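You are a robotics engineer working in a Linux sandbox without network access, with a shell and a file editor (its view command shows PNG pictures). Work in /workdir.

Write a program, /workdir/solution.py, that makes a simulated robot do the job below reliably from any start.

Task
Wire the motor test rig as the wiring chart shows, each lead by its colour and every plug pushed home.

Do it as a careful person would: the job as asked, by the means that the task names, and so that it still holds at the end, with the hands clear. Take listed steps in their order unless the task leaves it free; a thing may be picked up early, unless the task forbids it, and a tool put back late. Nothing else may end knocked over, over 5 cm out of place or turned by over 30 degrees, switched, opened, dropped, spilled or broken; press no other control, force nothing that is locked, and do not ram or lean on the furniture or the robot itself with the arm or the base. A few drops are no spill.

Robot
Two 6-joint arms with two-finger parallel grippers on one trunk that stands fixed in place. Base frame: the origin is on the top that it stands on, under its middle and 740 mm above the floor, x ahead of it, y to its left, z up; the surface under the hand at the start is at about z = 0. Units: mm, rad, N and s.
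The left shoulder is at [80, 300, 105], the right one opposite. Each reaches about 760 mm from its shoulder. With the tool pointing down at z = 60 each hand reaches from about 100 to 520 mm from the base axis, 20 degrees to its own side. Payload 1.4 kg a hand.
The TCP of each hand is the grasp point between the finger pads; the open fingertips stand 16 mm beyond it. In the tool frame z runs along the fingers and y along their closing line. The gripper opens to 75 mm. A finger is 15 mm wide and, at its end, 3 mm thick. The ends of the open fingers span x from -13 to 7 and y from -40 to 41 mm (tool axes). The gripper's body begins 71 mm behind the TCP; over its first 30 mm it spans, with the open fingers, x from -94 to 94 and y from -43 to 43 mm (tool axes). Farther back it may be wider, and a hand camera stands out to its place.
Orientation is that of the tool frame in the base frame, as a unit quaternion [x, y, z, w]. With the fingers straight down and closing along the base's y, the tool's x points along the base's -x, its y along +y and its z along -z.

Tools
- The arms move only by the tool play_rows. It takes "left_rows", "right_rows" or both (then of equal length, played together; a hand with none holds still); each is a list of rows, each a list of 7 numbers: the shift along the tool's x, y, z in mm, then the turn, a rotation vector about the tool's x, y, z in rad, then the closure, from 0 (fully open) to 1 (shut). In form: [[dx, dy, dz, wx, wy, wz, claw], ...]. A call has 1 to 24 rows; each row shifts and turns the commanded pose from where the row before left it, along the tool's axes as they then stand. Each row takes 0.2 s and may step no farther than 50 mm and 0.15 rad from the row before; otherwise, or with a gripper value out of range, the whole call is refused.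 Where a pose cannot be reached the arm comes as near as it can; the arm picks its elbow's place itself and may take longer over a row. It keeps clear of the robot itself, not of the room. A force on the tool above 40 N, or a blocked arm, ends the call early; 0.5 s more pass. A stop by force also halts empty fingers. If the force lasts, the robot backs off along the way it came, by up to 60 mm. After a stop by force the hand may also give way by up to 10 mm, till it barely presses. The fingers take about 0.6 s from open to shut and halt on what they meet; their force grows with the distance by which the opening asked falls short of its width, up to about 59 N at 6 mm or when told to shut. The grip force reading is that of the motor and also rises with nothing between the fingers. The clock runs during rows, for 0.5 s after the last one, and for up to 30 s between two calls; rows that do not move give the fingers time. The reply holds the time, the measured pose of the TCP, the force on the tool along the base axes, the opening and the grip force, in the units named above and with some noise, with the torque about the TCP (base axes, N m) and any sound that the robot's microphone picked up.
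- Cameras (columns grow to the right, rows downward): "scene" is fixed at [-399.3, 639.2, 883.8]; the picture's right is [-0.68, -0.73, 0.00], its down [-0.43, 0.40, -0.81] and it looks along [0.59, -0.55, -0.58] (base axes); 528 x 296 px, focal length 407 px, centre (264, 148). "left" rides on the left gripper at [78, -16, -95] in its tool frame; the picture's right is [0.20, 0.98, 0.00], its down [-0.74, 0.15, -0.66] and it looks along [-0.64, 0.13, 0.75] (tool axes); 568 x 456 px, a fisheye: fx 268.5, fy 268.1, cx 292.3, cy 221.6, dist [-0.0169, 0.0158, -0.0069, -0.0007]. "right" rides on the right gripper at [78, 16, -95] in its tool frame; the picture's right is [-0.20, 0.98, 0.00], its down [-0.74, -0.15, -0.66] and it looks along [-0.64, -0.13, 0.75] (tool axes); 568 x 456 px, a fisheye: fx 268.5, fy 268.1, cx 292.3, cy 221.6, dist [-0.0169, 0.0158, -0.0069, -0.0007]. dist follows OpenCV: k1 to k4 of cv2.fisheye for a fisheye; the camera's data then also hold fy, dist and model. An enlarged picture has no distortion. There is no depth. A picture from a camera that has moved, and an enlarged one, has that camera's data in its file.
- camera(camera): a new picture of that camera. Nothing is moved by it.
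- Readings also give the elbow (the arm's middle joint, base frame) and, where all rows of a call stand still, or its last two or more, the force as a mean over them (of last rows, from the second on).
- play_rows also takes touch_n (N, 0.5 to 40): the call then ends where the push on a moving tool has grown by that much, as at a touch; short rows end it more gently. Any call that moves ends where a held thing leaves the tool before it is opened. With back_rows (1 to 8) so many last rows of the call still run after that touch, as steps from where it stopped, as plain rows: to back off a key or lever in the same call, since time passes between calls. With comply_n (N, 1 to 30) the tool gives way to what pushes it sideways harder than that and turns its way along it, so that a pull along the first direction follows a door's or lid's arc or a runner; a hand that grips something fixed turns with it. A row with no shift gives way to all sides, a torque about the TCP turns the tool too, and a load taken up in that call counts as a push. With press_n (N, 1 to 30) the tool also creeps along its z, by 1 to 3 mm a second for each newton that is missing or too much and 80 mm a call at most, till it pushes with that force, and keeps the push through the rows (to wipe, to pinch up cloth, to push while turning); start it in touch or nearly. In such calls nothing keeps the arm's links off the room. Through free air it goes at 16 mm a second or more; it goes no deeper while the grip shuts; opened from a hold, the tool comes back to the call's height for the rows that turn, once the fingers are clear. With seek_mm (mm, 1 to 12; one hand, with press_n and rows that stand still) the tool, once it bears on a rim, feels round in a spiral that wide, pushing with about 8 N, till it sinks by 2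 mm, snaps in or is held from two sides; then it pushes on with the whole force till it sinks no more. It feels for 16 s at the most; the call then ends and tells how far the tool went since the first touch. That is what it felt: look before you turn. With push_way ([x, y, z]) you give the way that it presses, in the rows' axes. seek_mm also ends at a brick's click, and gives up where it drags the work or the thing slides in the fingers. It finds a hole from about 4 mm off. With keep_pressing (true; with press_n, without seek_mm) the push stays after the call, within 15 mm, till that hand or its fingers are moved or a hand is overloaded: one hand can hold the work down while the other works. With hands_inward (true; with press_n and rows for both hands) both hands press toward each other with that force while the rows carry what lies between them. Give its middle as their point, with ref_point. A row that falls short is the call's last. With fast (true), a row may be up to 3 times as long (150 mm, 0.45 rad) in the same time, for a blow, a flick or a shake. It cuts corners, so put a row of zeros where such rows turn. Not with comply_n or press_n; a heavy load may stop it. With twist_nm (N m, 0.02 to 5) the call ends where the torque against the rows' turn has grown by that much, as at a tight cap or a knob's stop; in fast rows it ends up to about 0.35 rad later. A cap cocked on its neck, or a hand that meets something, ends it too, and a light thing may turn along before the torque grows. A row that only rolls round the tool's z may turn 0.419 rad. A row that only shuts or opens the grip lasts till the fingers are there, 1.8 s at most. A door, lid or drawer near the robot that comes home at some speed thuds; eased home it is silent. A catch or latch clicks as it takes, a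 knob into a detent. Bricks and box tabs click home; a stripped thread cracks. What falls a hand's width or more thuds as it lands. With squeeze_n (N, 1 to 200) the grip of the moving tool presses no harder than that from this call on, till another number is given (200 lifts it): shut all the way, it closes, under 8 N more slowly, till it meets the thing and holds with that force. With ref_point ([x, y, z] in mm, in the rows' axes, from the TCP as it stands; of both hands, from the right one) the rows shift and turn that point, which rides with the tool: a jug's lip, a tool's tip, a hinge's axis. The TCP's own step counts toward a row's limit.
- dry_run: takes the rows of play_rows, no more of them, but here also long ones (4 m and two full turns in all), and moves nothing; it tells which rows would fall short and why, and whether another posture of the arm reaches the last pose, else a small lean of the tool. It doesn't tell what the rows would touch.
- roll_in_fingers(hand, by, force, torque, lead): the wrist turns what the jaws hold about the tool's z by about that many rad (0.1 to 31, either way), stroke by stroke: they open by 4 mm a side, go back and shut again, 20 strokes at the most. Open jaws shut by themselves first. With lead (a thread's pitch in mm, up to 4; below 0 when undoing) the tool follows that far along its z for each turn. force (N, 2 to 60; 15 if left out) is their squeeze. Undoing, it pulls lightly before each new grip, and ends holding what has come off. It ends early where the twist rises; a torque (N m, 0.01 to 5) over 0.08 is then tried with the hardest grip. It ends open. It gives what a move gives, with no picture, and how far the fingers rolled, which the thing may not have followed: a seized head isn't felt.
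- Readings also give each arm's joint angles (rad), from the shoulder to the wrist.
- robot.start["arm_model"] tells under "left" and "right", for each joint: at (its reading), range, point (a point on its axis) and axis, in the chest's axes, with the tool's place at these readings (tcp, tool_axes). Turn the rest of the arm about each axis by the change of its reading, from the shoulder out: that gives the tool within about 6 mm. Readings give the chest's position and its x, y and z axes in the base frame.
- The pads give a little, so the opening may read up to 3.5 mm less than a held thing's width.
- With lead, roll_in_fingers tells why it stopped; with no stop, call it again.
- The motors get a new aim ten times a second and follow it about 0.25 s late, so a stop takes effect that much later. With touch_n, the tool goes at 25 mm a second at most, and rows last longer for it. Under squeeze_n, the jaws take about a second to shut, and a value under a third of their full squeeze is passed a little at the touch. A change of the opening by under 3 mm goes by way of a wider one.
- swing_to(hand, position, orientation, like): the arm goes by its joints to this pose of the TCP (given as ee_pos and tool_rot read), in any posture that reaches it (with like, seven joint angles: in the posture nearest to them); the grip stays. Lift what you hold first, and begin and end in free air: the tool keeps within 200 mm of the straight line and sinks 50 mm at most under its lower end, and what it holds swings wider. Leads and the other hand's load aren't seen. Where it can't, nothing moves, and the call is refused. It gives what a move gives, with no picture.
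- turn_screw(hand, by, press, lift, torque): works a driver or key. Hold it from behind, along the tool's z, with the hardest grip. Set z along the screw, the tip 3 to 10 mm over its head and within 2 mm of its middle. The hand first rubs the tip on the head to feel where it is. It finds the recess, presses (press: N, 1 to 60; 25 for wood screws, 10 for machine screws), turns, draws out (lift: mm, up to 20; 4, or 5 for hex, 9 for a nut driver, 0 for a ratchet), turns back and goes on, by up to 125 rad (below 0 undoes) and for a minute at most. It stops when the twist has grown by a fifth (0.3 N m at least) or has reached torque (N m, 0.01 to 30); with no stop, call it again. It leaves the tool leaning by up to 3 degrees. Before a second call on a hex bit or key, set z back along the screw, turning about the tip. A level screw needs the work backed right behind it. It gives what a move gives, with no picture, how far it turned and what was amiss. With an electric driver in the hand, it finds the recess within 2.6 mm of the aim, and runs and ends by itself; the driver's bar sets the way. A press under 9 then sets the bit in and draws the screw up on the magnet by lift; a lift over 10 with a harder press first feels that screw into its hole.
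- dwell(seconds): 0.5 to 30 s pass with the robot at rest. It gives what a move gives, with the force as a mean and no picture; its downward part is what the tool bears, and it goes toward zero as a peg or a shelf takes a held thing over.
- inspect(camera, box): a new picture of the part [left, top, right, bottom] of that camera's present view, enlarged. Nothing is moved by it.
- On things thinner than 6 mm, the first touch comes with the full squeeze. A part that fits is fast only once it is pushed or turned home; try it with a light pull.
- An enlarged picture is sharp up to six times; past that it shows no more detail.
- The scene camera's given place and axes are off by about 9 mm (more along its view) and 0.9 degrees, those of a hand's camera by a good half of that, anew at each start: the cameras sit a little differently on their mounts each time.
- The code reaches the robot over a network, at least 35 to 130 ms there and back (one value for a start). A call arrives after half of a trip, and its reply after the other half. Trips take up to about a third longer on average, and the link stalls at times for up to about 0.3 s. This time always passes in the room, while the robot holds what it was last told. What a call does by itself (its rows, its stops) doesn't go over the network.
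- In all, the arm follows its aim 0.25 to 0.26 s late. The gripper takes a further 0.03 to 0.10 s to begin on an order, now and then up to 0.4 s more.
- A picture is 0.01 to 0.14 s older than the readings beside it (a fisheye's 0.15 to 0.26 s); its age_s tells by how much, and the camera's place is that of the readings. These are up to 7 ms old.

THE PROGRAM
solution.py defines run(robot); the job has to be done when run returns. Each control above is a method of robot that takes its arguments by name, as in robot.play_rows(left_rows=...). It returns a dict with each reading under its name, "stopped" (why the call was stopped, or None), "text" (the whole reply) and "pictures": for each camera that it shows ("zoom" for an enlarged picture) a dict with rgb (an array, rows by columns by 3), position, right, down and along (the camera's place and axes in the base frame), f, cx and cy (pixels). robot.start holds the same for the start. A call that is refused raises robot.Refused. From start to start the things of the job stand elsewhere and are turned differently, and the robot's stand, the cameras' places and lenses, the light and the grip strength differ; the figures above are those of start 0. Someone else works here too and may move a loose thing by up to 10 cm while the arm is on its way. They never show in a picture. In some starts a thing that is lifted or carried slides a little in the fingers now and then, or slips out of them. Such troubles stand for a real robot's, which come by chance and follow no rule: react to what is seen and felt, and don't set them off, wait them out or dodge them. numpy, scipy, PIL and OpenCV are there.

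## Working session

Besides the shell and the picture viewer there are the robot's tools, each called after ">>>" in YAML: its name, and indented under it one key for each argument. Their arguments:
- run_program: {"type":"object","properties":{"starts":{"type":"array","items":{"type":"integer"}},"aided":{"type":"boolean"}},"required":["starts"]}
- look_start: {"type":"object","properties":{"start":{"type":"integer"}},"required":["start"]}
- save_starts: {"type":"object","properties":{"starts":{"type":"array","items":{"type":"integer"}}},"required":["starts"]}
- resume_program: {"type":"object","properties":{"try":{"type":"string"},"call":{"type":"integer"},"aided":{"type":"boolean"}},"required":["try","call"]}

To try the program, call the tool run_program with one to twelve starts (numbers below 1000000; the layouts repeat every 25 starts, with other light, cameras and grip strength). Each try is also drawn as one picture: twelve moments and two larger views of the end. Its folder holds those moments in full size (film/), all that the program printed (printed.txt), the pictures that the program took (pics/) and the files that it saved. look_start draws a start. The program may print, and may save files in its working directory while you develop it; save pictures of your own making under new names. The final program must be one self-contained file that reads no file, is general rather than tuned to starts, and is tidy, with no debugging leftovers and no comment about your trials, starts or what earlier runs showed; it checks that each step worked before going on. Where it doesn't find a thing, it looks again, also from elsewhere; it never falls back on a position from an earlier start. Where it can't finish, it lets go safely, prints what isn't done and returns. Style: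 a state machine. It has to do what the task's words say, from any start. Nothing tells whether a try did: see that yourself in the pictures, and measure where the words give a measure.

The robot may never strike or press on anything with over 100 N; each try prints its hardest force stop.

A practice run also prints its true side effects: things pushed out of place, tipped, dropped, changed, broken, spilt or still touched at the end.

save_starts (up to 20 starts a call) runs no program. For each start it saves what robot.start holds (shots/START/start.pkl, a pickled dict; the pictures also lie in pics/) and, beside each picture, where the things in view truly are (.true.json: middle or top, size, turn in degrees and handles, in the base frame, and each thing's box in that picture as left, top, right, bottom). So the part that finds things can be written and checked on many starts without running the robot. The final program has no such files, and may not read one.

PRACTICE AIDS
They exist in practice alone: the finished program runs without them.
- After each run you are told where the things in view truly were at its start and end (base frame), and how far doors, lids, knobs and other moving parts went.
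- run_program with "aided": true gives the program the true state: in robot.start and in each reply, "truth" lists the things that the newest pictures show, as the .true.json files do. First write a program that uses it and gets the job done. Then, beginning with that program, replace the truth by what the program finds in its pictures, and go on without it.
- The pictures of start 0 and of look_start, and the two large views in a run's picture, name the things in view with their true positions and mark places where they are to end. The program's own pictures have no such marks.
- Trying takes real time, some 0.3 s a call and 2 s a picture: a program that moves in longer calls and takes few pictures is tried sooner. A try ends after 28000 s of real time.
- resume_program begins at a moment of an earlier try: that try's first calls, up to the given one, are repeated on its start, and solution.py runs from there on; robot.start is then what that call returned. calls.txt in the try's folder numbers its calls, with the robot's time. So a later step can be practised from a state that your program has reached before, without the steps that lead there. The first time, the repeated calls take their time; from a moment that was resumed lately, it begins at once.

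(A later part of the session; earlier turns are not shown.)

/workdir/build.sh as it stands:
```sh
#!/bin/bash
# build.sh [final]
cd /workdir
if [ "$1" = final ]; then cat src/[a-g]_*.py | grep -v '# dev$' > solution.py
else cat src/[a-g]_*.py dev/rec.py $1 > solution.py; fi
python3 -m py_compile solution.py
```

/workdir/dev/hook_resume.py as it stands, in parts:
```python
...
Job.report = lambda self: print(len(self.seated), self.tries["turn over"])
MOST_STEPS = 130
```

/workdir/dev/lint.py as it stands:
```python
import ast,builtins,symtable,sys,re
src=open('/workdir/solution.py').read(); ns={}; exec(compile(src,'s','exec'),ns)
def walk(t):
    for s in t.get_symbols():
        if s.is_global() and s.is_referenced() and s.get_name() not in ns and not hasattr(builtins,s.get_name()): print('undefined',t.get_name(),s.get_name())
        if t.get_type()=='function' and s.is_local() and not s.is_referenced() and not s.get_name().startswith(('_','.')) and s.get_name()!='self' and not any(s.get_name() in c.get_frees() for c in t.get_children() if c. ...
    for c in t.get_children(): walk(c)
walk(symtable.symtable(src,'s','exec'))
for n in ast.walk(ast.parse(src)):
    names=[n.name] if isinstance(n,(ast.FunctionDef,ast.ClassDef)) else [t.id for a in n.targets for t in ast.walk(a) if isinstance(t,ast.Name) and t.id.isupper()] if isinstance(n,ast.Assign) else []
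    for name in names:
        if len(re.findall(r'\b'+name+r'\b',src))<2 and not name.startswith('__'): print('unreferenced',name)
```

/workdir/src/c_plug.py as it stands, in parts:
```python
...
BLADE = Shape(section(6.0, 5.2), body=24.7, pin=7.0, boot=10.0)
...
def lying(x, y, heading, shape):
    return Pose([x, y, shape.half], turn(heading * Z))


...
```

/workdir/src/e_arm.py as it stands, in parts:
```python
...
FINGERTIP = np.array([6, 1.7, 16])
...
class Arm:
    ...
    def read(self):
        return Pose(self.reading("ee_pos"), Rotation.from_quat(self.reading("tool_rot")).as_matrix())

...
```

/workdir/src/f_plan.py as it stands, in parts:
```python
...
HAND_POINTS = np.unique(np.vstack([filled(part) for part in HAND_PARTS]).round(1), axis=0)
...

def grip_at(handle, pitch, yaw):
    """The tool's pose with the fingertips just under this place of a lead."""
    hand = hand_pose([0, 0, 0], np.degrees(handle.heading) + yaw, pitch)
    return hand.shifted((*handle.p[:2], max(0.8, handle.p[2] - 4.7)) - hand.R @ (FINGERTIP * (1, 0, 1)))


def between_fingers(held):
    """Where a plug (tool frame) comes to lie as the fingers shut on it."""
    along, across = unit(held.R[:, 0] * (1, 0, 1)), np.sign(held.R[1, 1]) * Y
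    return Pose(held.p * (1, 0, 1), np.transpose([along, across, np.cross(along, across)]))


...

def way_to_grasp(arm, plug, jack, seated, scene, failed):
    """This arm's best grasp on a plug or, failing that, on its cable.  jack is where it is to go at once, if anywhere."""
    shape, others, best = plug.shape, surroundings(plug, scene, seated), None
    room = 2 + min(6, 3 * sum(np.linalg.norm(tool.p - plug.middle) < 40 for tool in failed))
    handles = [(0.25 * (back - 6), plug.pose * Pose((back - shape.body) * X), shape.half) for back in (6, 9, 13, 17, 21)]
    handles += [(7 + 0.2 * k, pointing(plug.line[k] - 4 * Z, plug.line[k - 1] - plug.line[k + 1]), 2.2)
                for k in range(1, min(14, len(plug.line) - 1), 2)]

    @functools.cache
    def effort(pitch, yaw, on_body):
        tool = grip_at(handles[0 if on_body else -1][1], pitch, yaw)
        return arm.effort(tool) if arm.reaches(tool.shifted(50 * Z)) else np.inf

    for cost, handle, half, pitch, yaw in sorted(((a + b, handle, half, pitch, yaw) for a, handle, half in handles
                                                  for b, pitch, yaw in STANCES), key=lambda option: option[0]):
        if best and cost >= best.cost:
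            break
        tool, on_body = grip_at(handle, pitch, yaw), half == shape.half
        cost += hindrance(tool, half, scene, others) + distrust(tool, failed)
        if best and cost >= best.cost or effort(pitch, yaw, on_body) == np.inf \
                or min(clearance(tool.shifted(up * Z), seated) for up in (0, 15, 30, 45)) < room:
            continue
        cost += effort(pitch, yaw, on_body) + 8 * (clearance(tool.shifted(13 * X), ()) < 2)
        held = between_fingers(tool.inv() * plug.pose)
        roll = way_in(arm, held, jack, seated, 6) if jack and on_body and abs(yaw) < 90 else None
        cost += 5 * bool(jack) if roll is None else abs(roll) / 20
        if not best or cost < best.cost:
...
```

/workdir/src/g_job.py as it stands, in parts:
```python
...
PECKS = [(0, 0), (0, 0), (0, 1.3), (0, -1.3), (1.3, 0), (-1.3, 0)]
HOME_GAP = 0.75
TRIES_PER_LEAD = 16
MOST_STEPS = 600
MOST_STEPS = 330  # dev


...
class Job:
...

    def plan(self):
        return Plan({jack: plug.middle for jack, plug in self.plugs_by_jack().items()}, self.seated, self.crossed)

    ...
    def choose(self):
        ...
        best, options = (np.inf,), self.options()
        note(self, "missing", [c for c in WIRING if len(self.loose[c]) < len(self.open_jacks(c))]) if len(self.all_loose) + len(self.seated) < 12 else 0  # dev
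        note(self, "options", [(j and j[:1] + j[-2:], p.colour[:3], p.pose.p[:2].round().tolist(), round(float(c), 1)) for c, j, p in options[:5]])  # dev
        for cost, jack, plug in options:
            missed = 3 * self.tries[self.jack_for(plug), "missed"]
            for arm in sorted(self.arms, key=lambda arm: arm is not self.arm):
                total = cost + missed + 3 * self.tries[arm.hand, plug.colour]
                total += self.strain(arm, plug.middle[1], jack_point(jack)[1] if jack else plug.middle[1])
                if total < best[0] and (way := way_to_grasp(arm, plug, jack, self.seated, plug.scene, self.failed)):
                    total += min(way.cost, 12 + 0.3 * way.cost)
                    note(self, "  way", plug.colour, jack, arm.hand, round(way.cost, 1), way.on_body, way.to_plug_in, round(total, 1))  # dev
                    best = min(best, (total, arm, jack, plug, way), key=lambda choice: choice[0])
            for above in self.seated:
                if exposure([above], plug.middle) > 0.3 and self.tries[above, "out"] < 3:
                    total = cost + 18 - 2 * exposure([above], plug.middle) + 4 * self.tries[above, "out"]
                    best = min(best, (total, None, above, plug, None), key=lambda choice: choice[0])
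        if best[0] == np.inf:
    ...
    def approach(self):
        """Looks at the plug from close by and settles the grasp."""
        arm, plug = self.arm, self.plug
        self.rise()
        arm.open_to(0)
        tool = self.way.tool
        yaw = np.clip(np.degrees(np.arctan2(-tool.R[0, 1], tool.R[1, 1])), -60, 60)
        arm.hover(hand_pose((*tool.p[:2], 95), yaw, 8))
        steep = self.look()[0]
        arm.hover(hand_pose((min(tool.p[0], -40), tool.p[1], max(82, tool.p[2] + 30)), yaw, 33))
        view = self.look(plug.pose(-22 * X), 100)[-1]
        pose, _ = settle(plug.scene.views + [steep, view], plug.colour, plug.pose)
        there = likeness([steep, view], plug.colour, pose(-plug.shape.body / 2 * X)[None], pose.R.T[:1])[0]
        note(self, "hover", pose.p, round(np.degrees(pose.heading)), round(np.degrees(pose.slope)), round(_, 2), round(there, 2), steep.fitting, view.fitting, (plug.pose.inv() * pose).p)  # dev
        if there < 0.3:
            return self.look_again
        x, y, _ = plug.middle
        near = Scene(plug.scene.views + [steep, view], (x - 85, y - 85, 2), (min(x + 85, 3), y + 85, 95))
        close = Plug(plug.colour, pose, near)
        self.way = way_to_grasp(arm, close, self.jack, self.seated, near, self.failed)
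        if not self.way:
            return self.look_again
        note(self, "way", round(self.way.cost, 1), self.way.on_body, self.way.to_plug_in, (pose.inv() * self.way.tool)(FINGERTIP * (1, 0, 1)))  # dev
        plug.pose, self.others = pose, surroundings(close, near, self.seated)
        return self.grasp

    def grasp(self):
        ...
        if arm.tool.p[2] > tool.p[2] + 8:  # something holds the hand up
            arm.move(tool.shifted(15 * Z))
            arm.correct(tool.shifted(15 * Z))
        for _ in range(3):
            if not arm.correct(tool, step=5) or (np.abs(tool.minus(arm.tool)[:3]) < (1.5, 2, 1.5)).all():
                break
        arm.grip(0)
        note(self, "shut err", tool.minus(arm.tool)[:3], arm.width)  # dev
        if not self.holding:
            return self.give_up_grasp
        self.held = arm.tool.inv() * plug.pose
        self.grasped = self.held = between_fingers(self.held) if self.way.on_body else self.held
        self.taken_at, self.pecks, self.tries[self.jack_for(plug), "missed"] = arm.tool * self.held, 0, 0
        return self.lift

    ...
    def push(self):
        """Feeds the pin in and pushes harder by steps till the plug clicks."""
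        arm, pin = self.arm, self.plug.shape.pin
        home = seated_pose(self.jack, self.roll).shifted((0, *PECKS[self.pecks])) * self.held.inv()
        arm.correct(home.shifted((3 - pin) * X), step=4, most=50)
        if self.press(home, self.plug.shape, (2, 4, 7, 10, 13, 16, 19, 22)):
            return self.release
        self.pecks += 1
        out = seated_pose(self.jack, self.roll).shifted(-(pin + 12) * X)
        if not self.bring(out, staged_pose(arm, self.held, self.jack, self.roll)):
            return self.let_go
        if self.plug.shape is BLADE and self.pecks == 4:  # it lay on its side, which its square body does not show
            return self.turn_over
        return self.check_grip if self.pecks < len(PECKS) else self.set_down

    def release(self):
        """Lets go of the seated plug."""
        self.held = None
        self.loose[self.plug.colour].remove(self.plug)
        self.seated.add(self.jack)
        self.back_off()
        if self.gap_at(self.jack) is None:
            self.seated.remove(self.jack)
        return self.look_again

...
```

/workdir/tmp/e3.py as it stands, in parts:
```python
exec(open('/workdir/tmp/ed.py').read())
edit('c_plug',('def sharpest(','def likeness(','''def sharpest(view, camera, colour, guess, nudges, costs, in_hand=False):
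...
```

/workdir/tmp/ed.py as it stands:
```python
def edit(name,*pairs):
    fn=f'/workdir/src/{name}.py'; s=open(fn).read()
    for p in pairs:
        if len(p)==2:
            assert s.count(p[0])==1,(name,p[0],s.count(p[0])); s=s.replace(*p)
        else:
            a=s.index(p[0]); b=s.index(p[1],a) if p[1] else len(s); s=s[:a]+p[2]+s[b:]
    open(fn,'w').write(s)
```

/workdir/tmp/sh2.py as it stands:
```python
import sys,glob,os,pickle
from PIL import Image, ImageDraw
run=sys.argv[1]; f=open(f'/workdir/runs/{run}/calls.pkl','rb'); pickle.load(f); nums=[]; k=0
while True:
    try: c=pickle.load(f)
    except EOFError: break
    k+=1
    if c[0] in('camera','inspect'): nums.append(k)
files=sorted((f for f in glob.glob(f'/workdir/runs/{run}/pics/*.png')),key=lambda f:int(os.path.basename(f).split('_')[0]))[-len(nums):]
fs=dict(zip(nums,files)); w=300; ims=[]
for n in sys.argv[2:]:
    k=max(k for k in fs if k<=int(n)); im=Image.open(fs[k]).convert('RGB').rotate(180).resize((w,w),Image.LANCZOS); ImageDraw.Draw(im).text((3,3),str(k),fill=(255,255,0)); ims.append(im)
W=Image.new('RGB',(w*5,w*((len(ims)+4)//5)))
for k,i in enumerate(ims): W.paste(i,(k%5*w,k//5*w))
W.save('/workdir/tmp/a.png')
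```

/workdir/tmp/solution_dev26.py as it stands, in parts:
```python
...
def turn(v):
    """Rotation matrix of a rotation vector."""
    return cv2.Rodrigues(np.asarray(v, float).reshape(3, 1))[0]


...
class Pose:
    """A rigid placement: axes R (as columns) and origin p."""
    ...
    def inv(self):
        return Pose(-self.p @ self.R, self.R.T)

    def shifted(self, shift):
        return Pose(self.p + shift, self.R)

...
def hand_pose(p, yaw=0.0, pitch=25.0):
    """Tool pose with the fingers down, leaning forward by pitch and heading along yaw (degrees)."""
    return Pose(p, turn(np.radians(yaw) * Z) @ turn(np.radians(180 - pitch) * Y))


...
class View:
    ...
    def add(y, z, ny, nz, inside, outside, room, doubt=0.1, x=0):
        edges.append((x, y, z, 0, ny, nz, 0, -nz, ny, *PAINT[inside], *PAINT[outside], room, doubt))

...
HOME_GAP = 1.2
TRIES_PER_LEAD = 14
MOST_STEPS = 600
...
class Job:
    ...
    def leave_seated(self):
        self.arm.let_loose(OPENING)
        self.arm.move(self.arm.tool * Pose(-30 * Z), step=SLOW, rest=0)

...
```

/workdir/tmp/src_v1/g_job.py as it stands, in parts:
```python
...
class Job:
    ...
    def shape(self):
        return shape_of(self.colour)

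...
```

View /workdir/tmp/a.png

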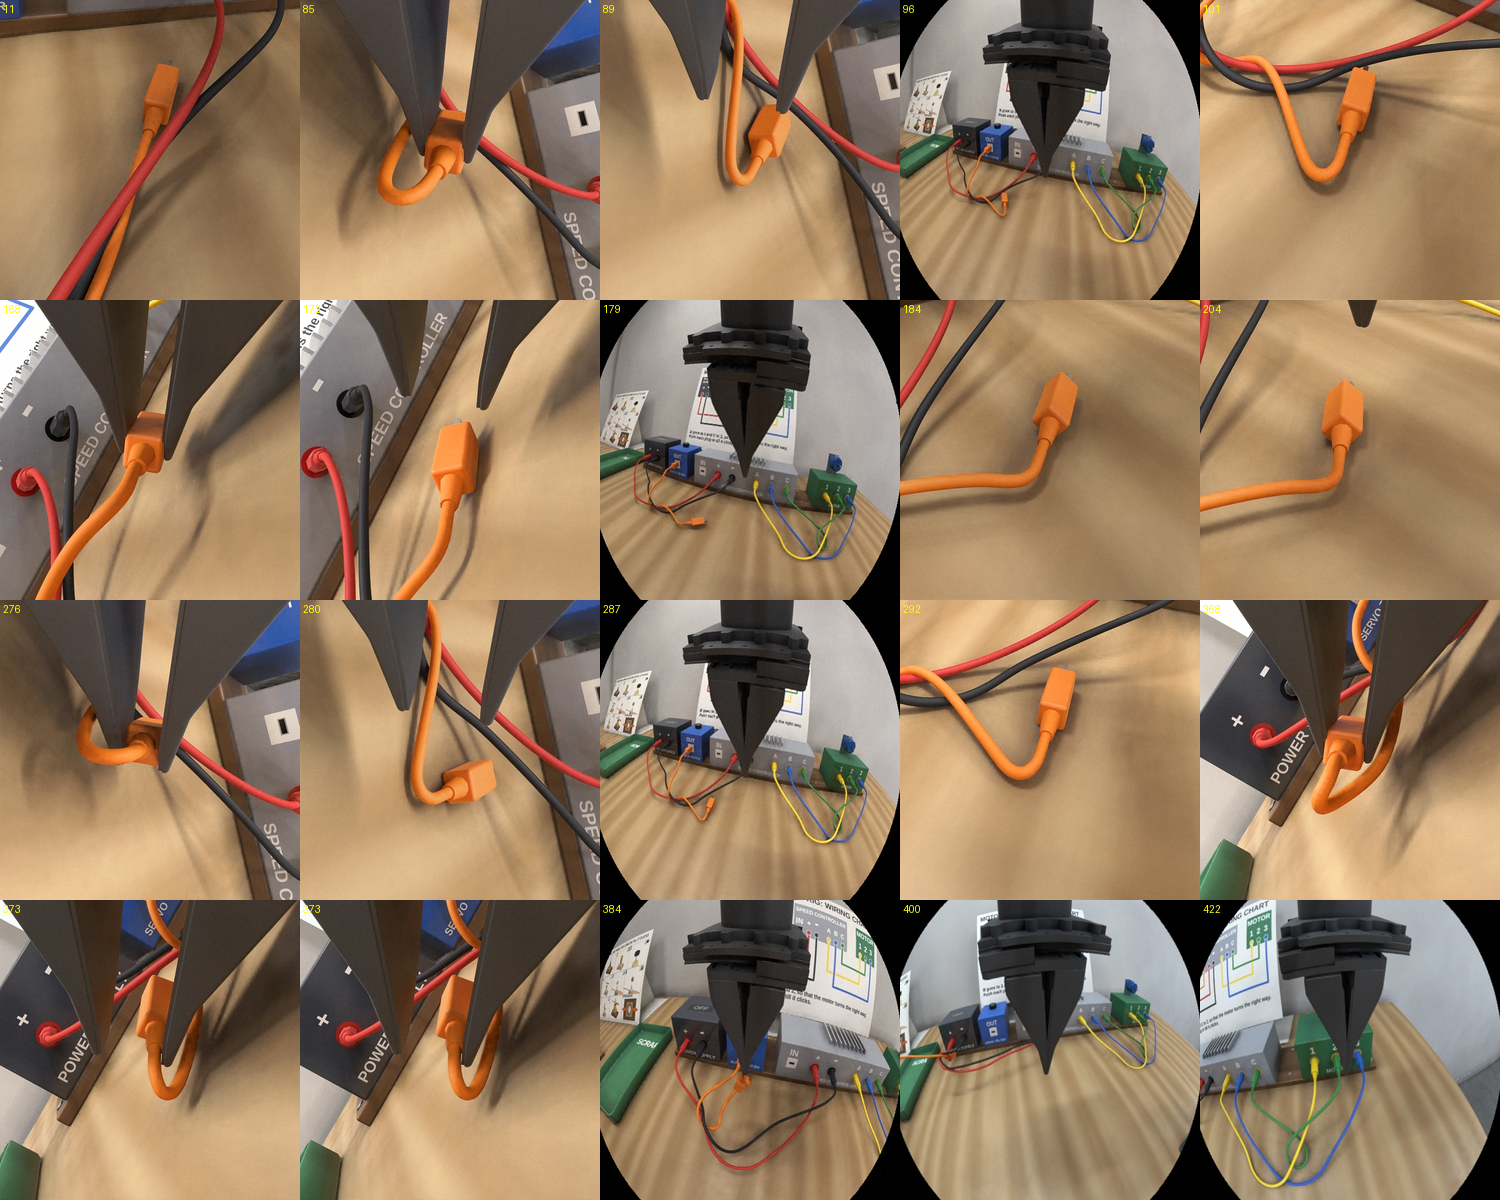

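```bash
cd /workdir && rm -rf old/src_v29_tip && cp -r src old/src_v29_tip && cp old/src_v28/*.py src/ && python3 - <<'E'
exec(open('/workdir/tmp/ed.py').read())
edit('f_plan',
('def grip_at(handle, pitch, yaw):','\n\ndef between_fingers','''def grip_at(handle, pitch, yaw, roll=0):
    """The tool's pose with the fingertips just under this place of a lead."""
    hand = Pose(R=turn(np.radians(roll) * turn(handle.heading * Z) @ X))
    hand = hand * hand_pose([0, 0, 0], np.degrees(handle.heading) + yaw, pitch)
    lowest, aside = 0.8 + abs(roll) / 9, 3.5 * np.sin(np.radians(roll)) * turn(handle.heading * Z) @ Y
    return hand.shifted(aside + (*handle.p[:2], max(lowest, handle.p[2] - 4.7)) - hand.R @ (FINGERTIP * (1, 0, 1)))
'''),
('''def way_to_grasp(arm, plug, jack, seated, scene, failed):
    """This arm's best grasp on a plug or, failing that, on its cable.  jack is where it is to go at once, if anywhere."""''',
'''def way_to_grasp(arm, plug, jack, seated, scene, failed, cant):
    """This arm's best grasp on a plug or, failing that, on its cable.

    jack is where it is to go at once, if anywhere.  cant is the hand's roll about the plug, in degrees.
    """'''),
('grip_at(handles[0 if on_body else -1][1], pitch, yaw)','grip_at(handles[0 if on_body else -1][1], pitch, yaw, cant * on_body)'),
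('''        tool, on_body = grip_at(handle, pitch, yaw), half == shape.half
''','''        on_body = half == shape.half
        tool = grip_at(handle, pitch, yaw, cant * on_body)
'''))
edit('g_job',
('HOME_GAP = 0.75\n','BLADE_PECKS = 4  # a blade that misses so often is held on edge, which its square body does not show\nCANT = 28\nHOME_GAP = 0.75\n'),
('MOST_STEPS = 600\nMOST_STEPS = 330  # dev\n','MOST_STEPS = 360\n'),
('TRIES_PER_LEAD = 14','TRIES_PER_LEAD = 16'),
('    def plan(self):','''    def grasp_for(self, arm, plug, jack, scene):
        """A blade that was held on edge is taken from either side in turn, to get hold of its other faces."""
        turns = self.tries[plug.colour, "on edge"]
        return way_to_grasp(arm, plug, jack, self.seated, scene, self.failed, CANT * (-1) ** turns if turns else 0)

    def plan(self):'''),
('way_to_grasp(arm, plug, jack, self.seated, plug.scene, self.failed)','self.grasp_for(arm, plug, jack, plug.scene)'),
('way_to_grasp(arm, close, self.jack, self.seated, near, self.failed)','self.grasp_for(arm, close, self.jack, near)'),
('''        if not self.holding:
            return self.give_up_grasp
''','''        if not self.holding:
            self.tries[plug.colour, "on edge"] += plug.shape is BLADE and 14 < arm.width < 17  # across its corners
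            return self.give_up_grasp
'''),
('        return self.check_grip if self.pecks < len(PECKS) else self.set_down\n',
'''        if self.plug.shape is BLADE and self.pecks == BLADE_PECKS:
            self.tries[self.plug.colour, "on edge"] += 1
            return self.set_down
        return self.check_grip if self.pecks < len(PECKS) else self.set_down
'''),
('''        self.seated.add(self.jack)
        self.leave_seated()
''','''        self.seated.add(self.jack)
        self.tries[self.plug.colour, "on edge"] = 0
        self.leave_seated()
'''))
E
cat > tmp/cant.py <<'E'
exec(open('/workdir/tmp/lib.py').read())
exec(open('/workdir/src/f_plan.py').read())
for h in (0,-50):
  pl=lying(0,0,np.radians(h),BLADE); handle=pl*Pose(-18.7*X)
  for r in (0,28,-28):
    t=grip_at(handle,33,0,r); print(h,r,(pl.inv()*t)(FINGERTIP*(1,0,1)),t.inv()(handle.p+2*Z*(r!=0)),t(HAND_POINTS)[:,2].min().round(1),between_fingers(t.inv()*pl).R[:,0])
E
python3 tmp/cant.py; cp dev/hook_resume.py tmp/hook.py; sed -i 's/^MOST_STEPS = 130/MOST_STEPS = 62; BLADE_PECKS = 1/' tmp/hook.py; ./build.sh tmp/hook.py
```

```text
0 0 [-18.7   0.   -4.7] [ 3.44  0.   12.06] 0.8 [-0.84  0.    0.54]
0 28 [-18.7    1.64  -2.09] [ 3.61  0.47 12.33] -2.6 [-0.84  0.    0.54]
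0 -28 [-18.7   -1.64  -2.09] [ 3.61 -0.47 12.33] -2.6 [-0.84  0.    0.54]
-50 0 [-18.7   0.   -4.7] [ 3.44 -0.   12.06] 0.8 [-0.84  0.    0.54]
-50 28 [-18.7    1.64  -2.09] [ 3.61  0.47 12.33] -2.6 [-0.84  0.    0.54]
-50 -28 [-18.7   -1.64  -2.09] [ 3.61 -0.47 12.33] -2.6 [-0.84  0.    0.54]
```

>>> resume_program:
  try: "025_start96"
  call: 901
  aided: false

```text
start 96: the program ran to its end; ended at 1559 s after 185 calls; force stops 0; side effects: none; picture: runs/028_start96/film.png
truly, at the start (base frame, mm): red lead middle [209.0, 157.0, 3.0]; red plug middle [332.0, 134.0, 6.0], turned -115.0 degrees; red plug middle [307.0, 79.0, 6.0], turned -115.0 degrees; black lead middle [274.0, 283.0, 3.0]; black plug middle [398.0, 270.0, 6.0], turned -113.0 degrees; black plug middle [374.0, 215.0, 6.0], turned -113.0 degrees; orange lead middle [284.0, -13.0, 3.0]; orange plug middle [368.0, 22.0, 6.0], turned -86.0 degrees; orange plug middle [372.0, -38.0, 6.0], turned -86.0 degrees; yellow lead middle [259.0, -317.0, 3.0]; yellow plug middle [373.0, -330.0, 6.0], turned -112.0 degrees; yellow plug middle [350.0, -386.0, 6.0], turned -112.0 degrees; blue lead middle [252.0, -142.0, 3.0]; blue plug middle [372.0, -112.0, 6.0], turned -82.0 degrees; blue plug middle [360.0, -154.0, 6.0], turned -79.0 degrees; green lead middle [295.0, -235.0, 3.0]
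truly, at the end (base frame, mm): red lead middle [341.0, 98.0, 35.0]; red plug middle [434.0, 245.0, 46.0], turned -90.0 degrees; red plug middle [434.0, -21.0, 46.0], turned -90.0 degrees; black lead middle [350.0, 71.0, 30.0]; black plug middle [434.0, -61.0, 46.0], turned -91.0 degrees; black plug middle [434.0, 205.0, 46.0], turned -89.0 degrees; orange lead middle [354.0, 76.0, 46.0]; orange plug middle [430.0, 27.0, 46.0], turned -90.0 degrees; orange plug middle [430.0, 117.0, 46.0], turned -90.0 degrees; yellow lead middle [340.0, -231.0, 22.0]; yellow plug middle [434.0, -127.0, 46.0], turned -90.0 degrees; yellow plug middle [434.0, -325.0, 46.0], turned -90.0 degrees; blue lead middle [338.0, -285.0, 23.0]; blue plug middle [434.0, -167.0, 46.0], turned -90.0 degrees; blue plug middle [434.0, -405.0, 46.0], turned -90.0 degrees; green lead middle [356.0, -286.0, 29.0]
12 0
```

```bash
cd /workdir && python3 dev/att.py 028_start96 | cut -c1-170 | grep -v "^$"; grep "low \|shut err\|in hand" runs/028_start96/notes.txt | cut -c1-130; python3 tmp/sh2.py 028_start96 $(grep "hover\|low \|seated" runs/028_start96/notes.txt | awk '{print $1}' | tr '\n' ' '); ./build.sh final; awk 'length>124' solution.py | wc -l; python3 dev/lint.py 2>&1 | tail -12; grep -n "dev\b\|note(" solution.py | head
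```

```text
== 028_start96
   6 l ora cIN  (-57,-239,8) h-30 s-3 0.9 w3@-15  W10.7 push set_down ->(-55,-180) let_go <lambda> overview  
  51 l ora cIN  (-56,-183,9) h-2 s-2 0.9 w12cable*@-39  W4.3 set_down ->(-155,-230) let_go <lambda> overview  
  75 l ora cIN  (-134,-248,8) h-34 s-34 0.4 w12cable*@-35 out35 W1.2 set_down ->(-55,-200) put_back let_go <lambda> overview  
 100 r ora cIN  (-58,-192,8) h19 s-3 0.9 w6@-18  W10.7 nofit put_back let_go <lambda> overview  
 146 l ora cIN  (-40,-189,6) h22 s-1 0.9 w8@-19  W11.3 push release <lambda> gap-0.1 0.8 
16 1328s l low [-0.15  0.44  0.52] 0.86 48 100 err [-1.98  2.24 -4.32] 
18 1332s l shut err [-0.25 -1.46  0.69] 10.7 
22 1336s l in hand [ 2.86  0.   -0.29 -0.   -2.99 -0.  ] 0.8 10.7 
61 1390s l low [ 0.75 -1.8   1.04] 0.39 17 107 err [ 2.28  3.89 -1.12] 
63 1393s l shut err [-0.17 -0.06  0.74] 4.3 
85 1424s l low [0.71 0.66 0.48] 0.56 25 97 err [ 3.41  2.   -1.45] 
87 1428s l shut err [-1.76  1.79 -1.46] 1.2 
110 1463s r low [ 2.41  0.9  -0.91] 0.81 39 130 err [ 2.87  0.36 -4.76] 
114 1468s r shut err [-1.44  1.28 -0.72] 10.7 
118 1473s r in hand [  4.97   0.     7.7   -0.   -13.96  -0.  ] 0.61 10.7 
156 1518s l low [ 2.81  0.27 -0.65] 0.76 47 109 err [ 2.84  1.04 -3.53] 
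159 1522s l shut err [-3.66  3.31 -3.38] 11.3 
163 1527s l in hand [ 0.02  0.   -1.68 -0.   -1.   -0.  ] 0.74 10.7 
0
unused misses d
unused taken points
unused hand_parts opening
unused look seat
unused look covers
unused way_past seated
unused way_past over
unused distrust tool
unused taken leads
unused rest leads
unused __init__ robot
unused note_plugs least
```

View /workdir/tmp/a.png

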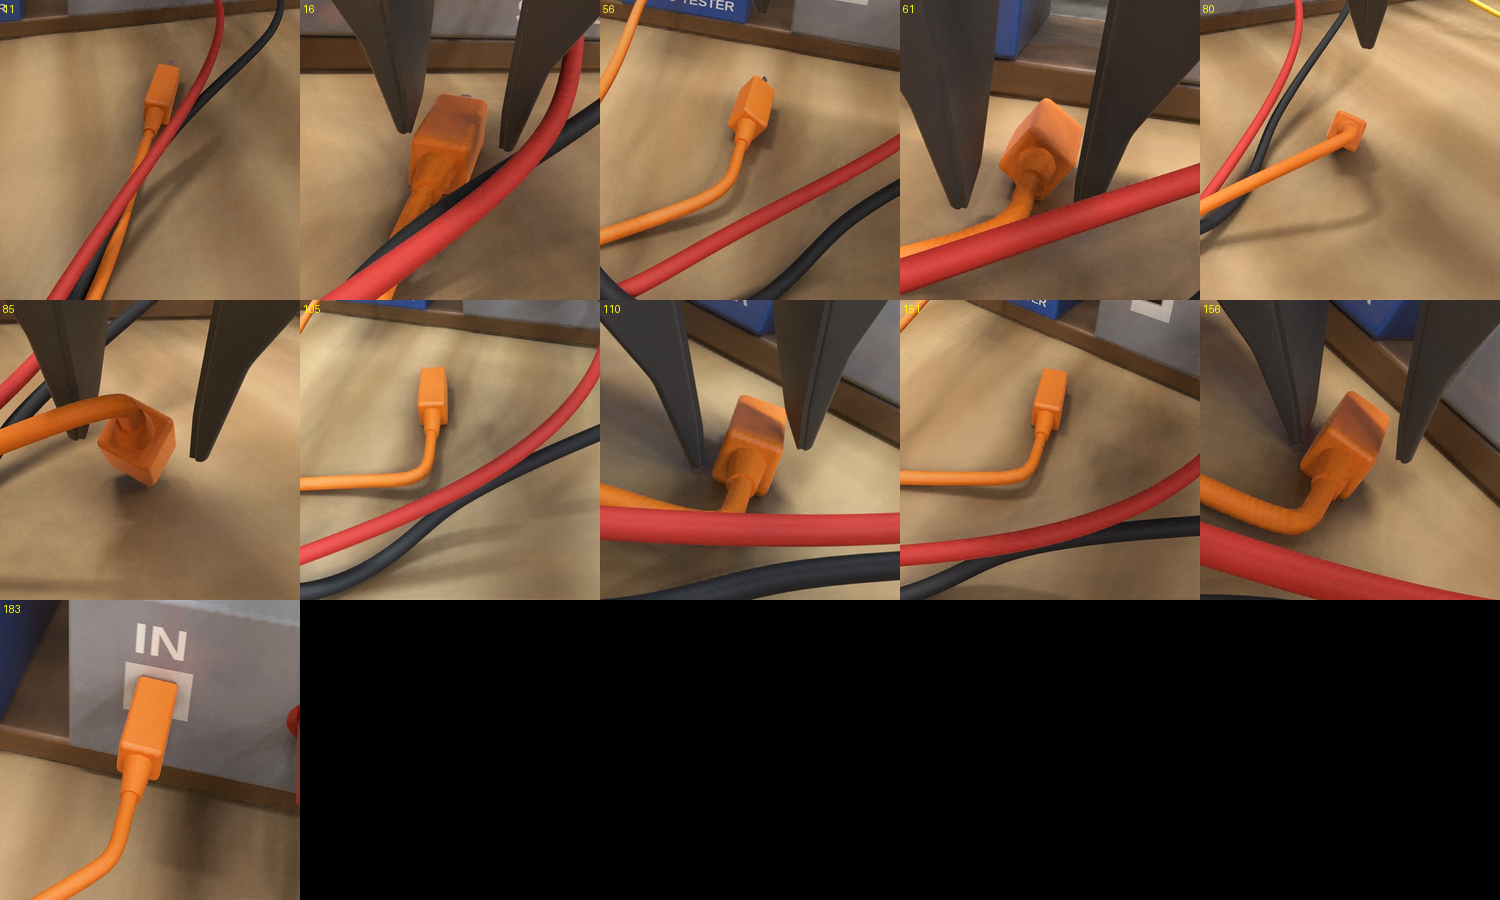

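```bash
cd /workdir && rm -rf old/src_v30 && cp -r src old/src_v30 && ./build.sh final && cp solution.py old/solution_final_v30.py && head -22 solution.py && tail -8 solution.py && grep -c "open(\|pickle\|truth" solution.py; diff -r old/src_v28 src | grep '^>' | cut -c1-130
```

```text
"""Wires the motor test rig: every lead by its colour, every plug pushed home.

All work is done in the rig's own frame (origin on the table under the supply's + jack, x into the
front faces, y to the left, z up).  Each hand camera finds that frame from the jacks, and a Kalman
filter learns from those pictures how the arm's readings differ from where the hand truly is.
"""
import collections
import copy
import functools
import itertools

import cv2
import numpy as np
from scipy.spatial import cKDTree
from scipy.spatial.transform import Rotation

HANDS = ("left", "right")
X, Y, Z = np.eye(3)


# ---------------------------------------------------------------- geometry

            if jack not in self.seated:
                print(f"Not done: the {colour} lead is not in {jack}.")
            elif jack not in self.checked:
                print(f"Not done: the {colour} plug in {jack} was not seen to be home.")


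def run(robot):
    Job(robot).run()
0
> def grip_at(handle, pitch, yaw, roll=0):
>     hand = Pose(R=turn(np.radians(roll) * turn(handle.heading * Z) @ X))
>     hand = hand * hand_pose([0, 0, 0], np.degrees(handle.heading) + yaw, pitch)
>     lowest, aside = 0.8 + abs(roll) / 9, 3.5 * np.sin(np.radians(roll)) * turn(handle.heading * Z) @ Y
>     return hand.shifted(aside + (*handle.p[:2], max(lowest, handle.p[2] - 4.7)) - hand.R @ (FINGERTIP * (1, 0, 1)))
> def way_to_grasp(arm, plug, jack, seated, scene, failed, cant):
>     """This arm's best grasp on a plug or, failing that, on its cable.
> 
>     jack is where it is to go at once, if anywhere.  cant is the hand's roll about the plug, in degrees.
>     """
>         tool = grip_at(handles[0 if on_body else -1][1], pitch, yaw, cant * on_body)
>         on_body = half == shape.half
>         tool = grip_at(handle, pitch, yaw, cant * on_body)
> BLADE_PECKS = 4  # a blade that misses so often is held on edge, which its square body does not show
> CANT = 28
> TRIES_PER_LEAD = 16
> MOST_STEPS = 360
>     def grasp_for(self, arm, plug, jack, scene):
>         """A blade that was held on edge is taken from either side in turn, to get hold of its other faces."""
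>         turns = self.tries[plug.colour, "on edge"]
>         return way_to_grasp(arm, plug, jack, self.seated, scene, self.failed, CANT * (-1) ** turns if turns else 0)
> 
>                 if total < best[0] and (way := self.grasp_for(arm, plug, jack, plug.scene)):
>         self.way = self.grasp_for(arm, close, self.jack, near)
>             self.tries[plug.colour, "on edge"] += plug.shape is BLADE and 14 < arm.width < 17  # across its corners
>         if self.plug.shape is BLADE and self.pecks == BLADE_PECKS:
>             self.tries[self.plug.colour, "on edge"] += 1
>             return self.set_down
>         self.tries[self.plug.colour, "on edge"] = 0
```

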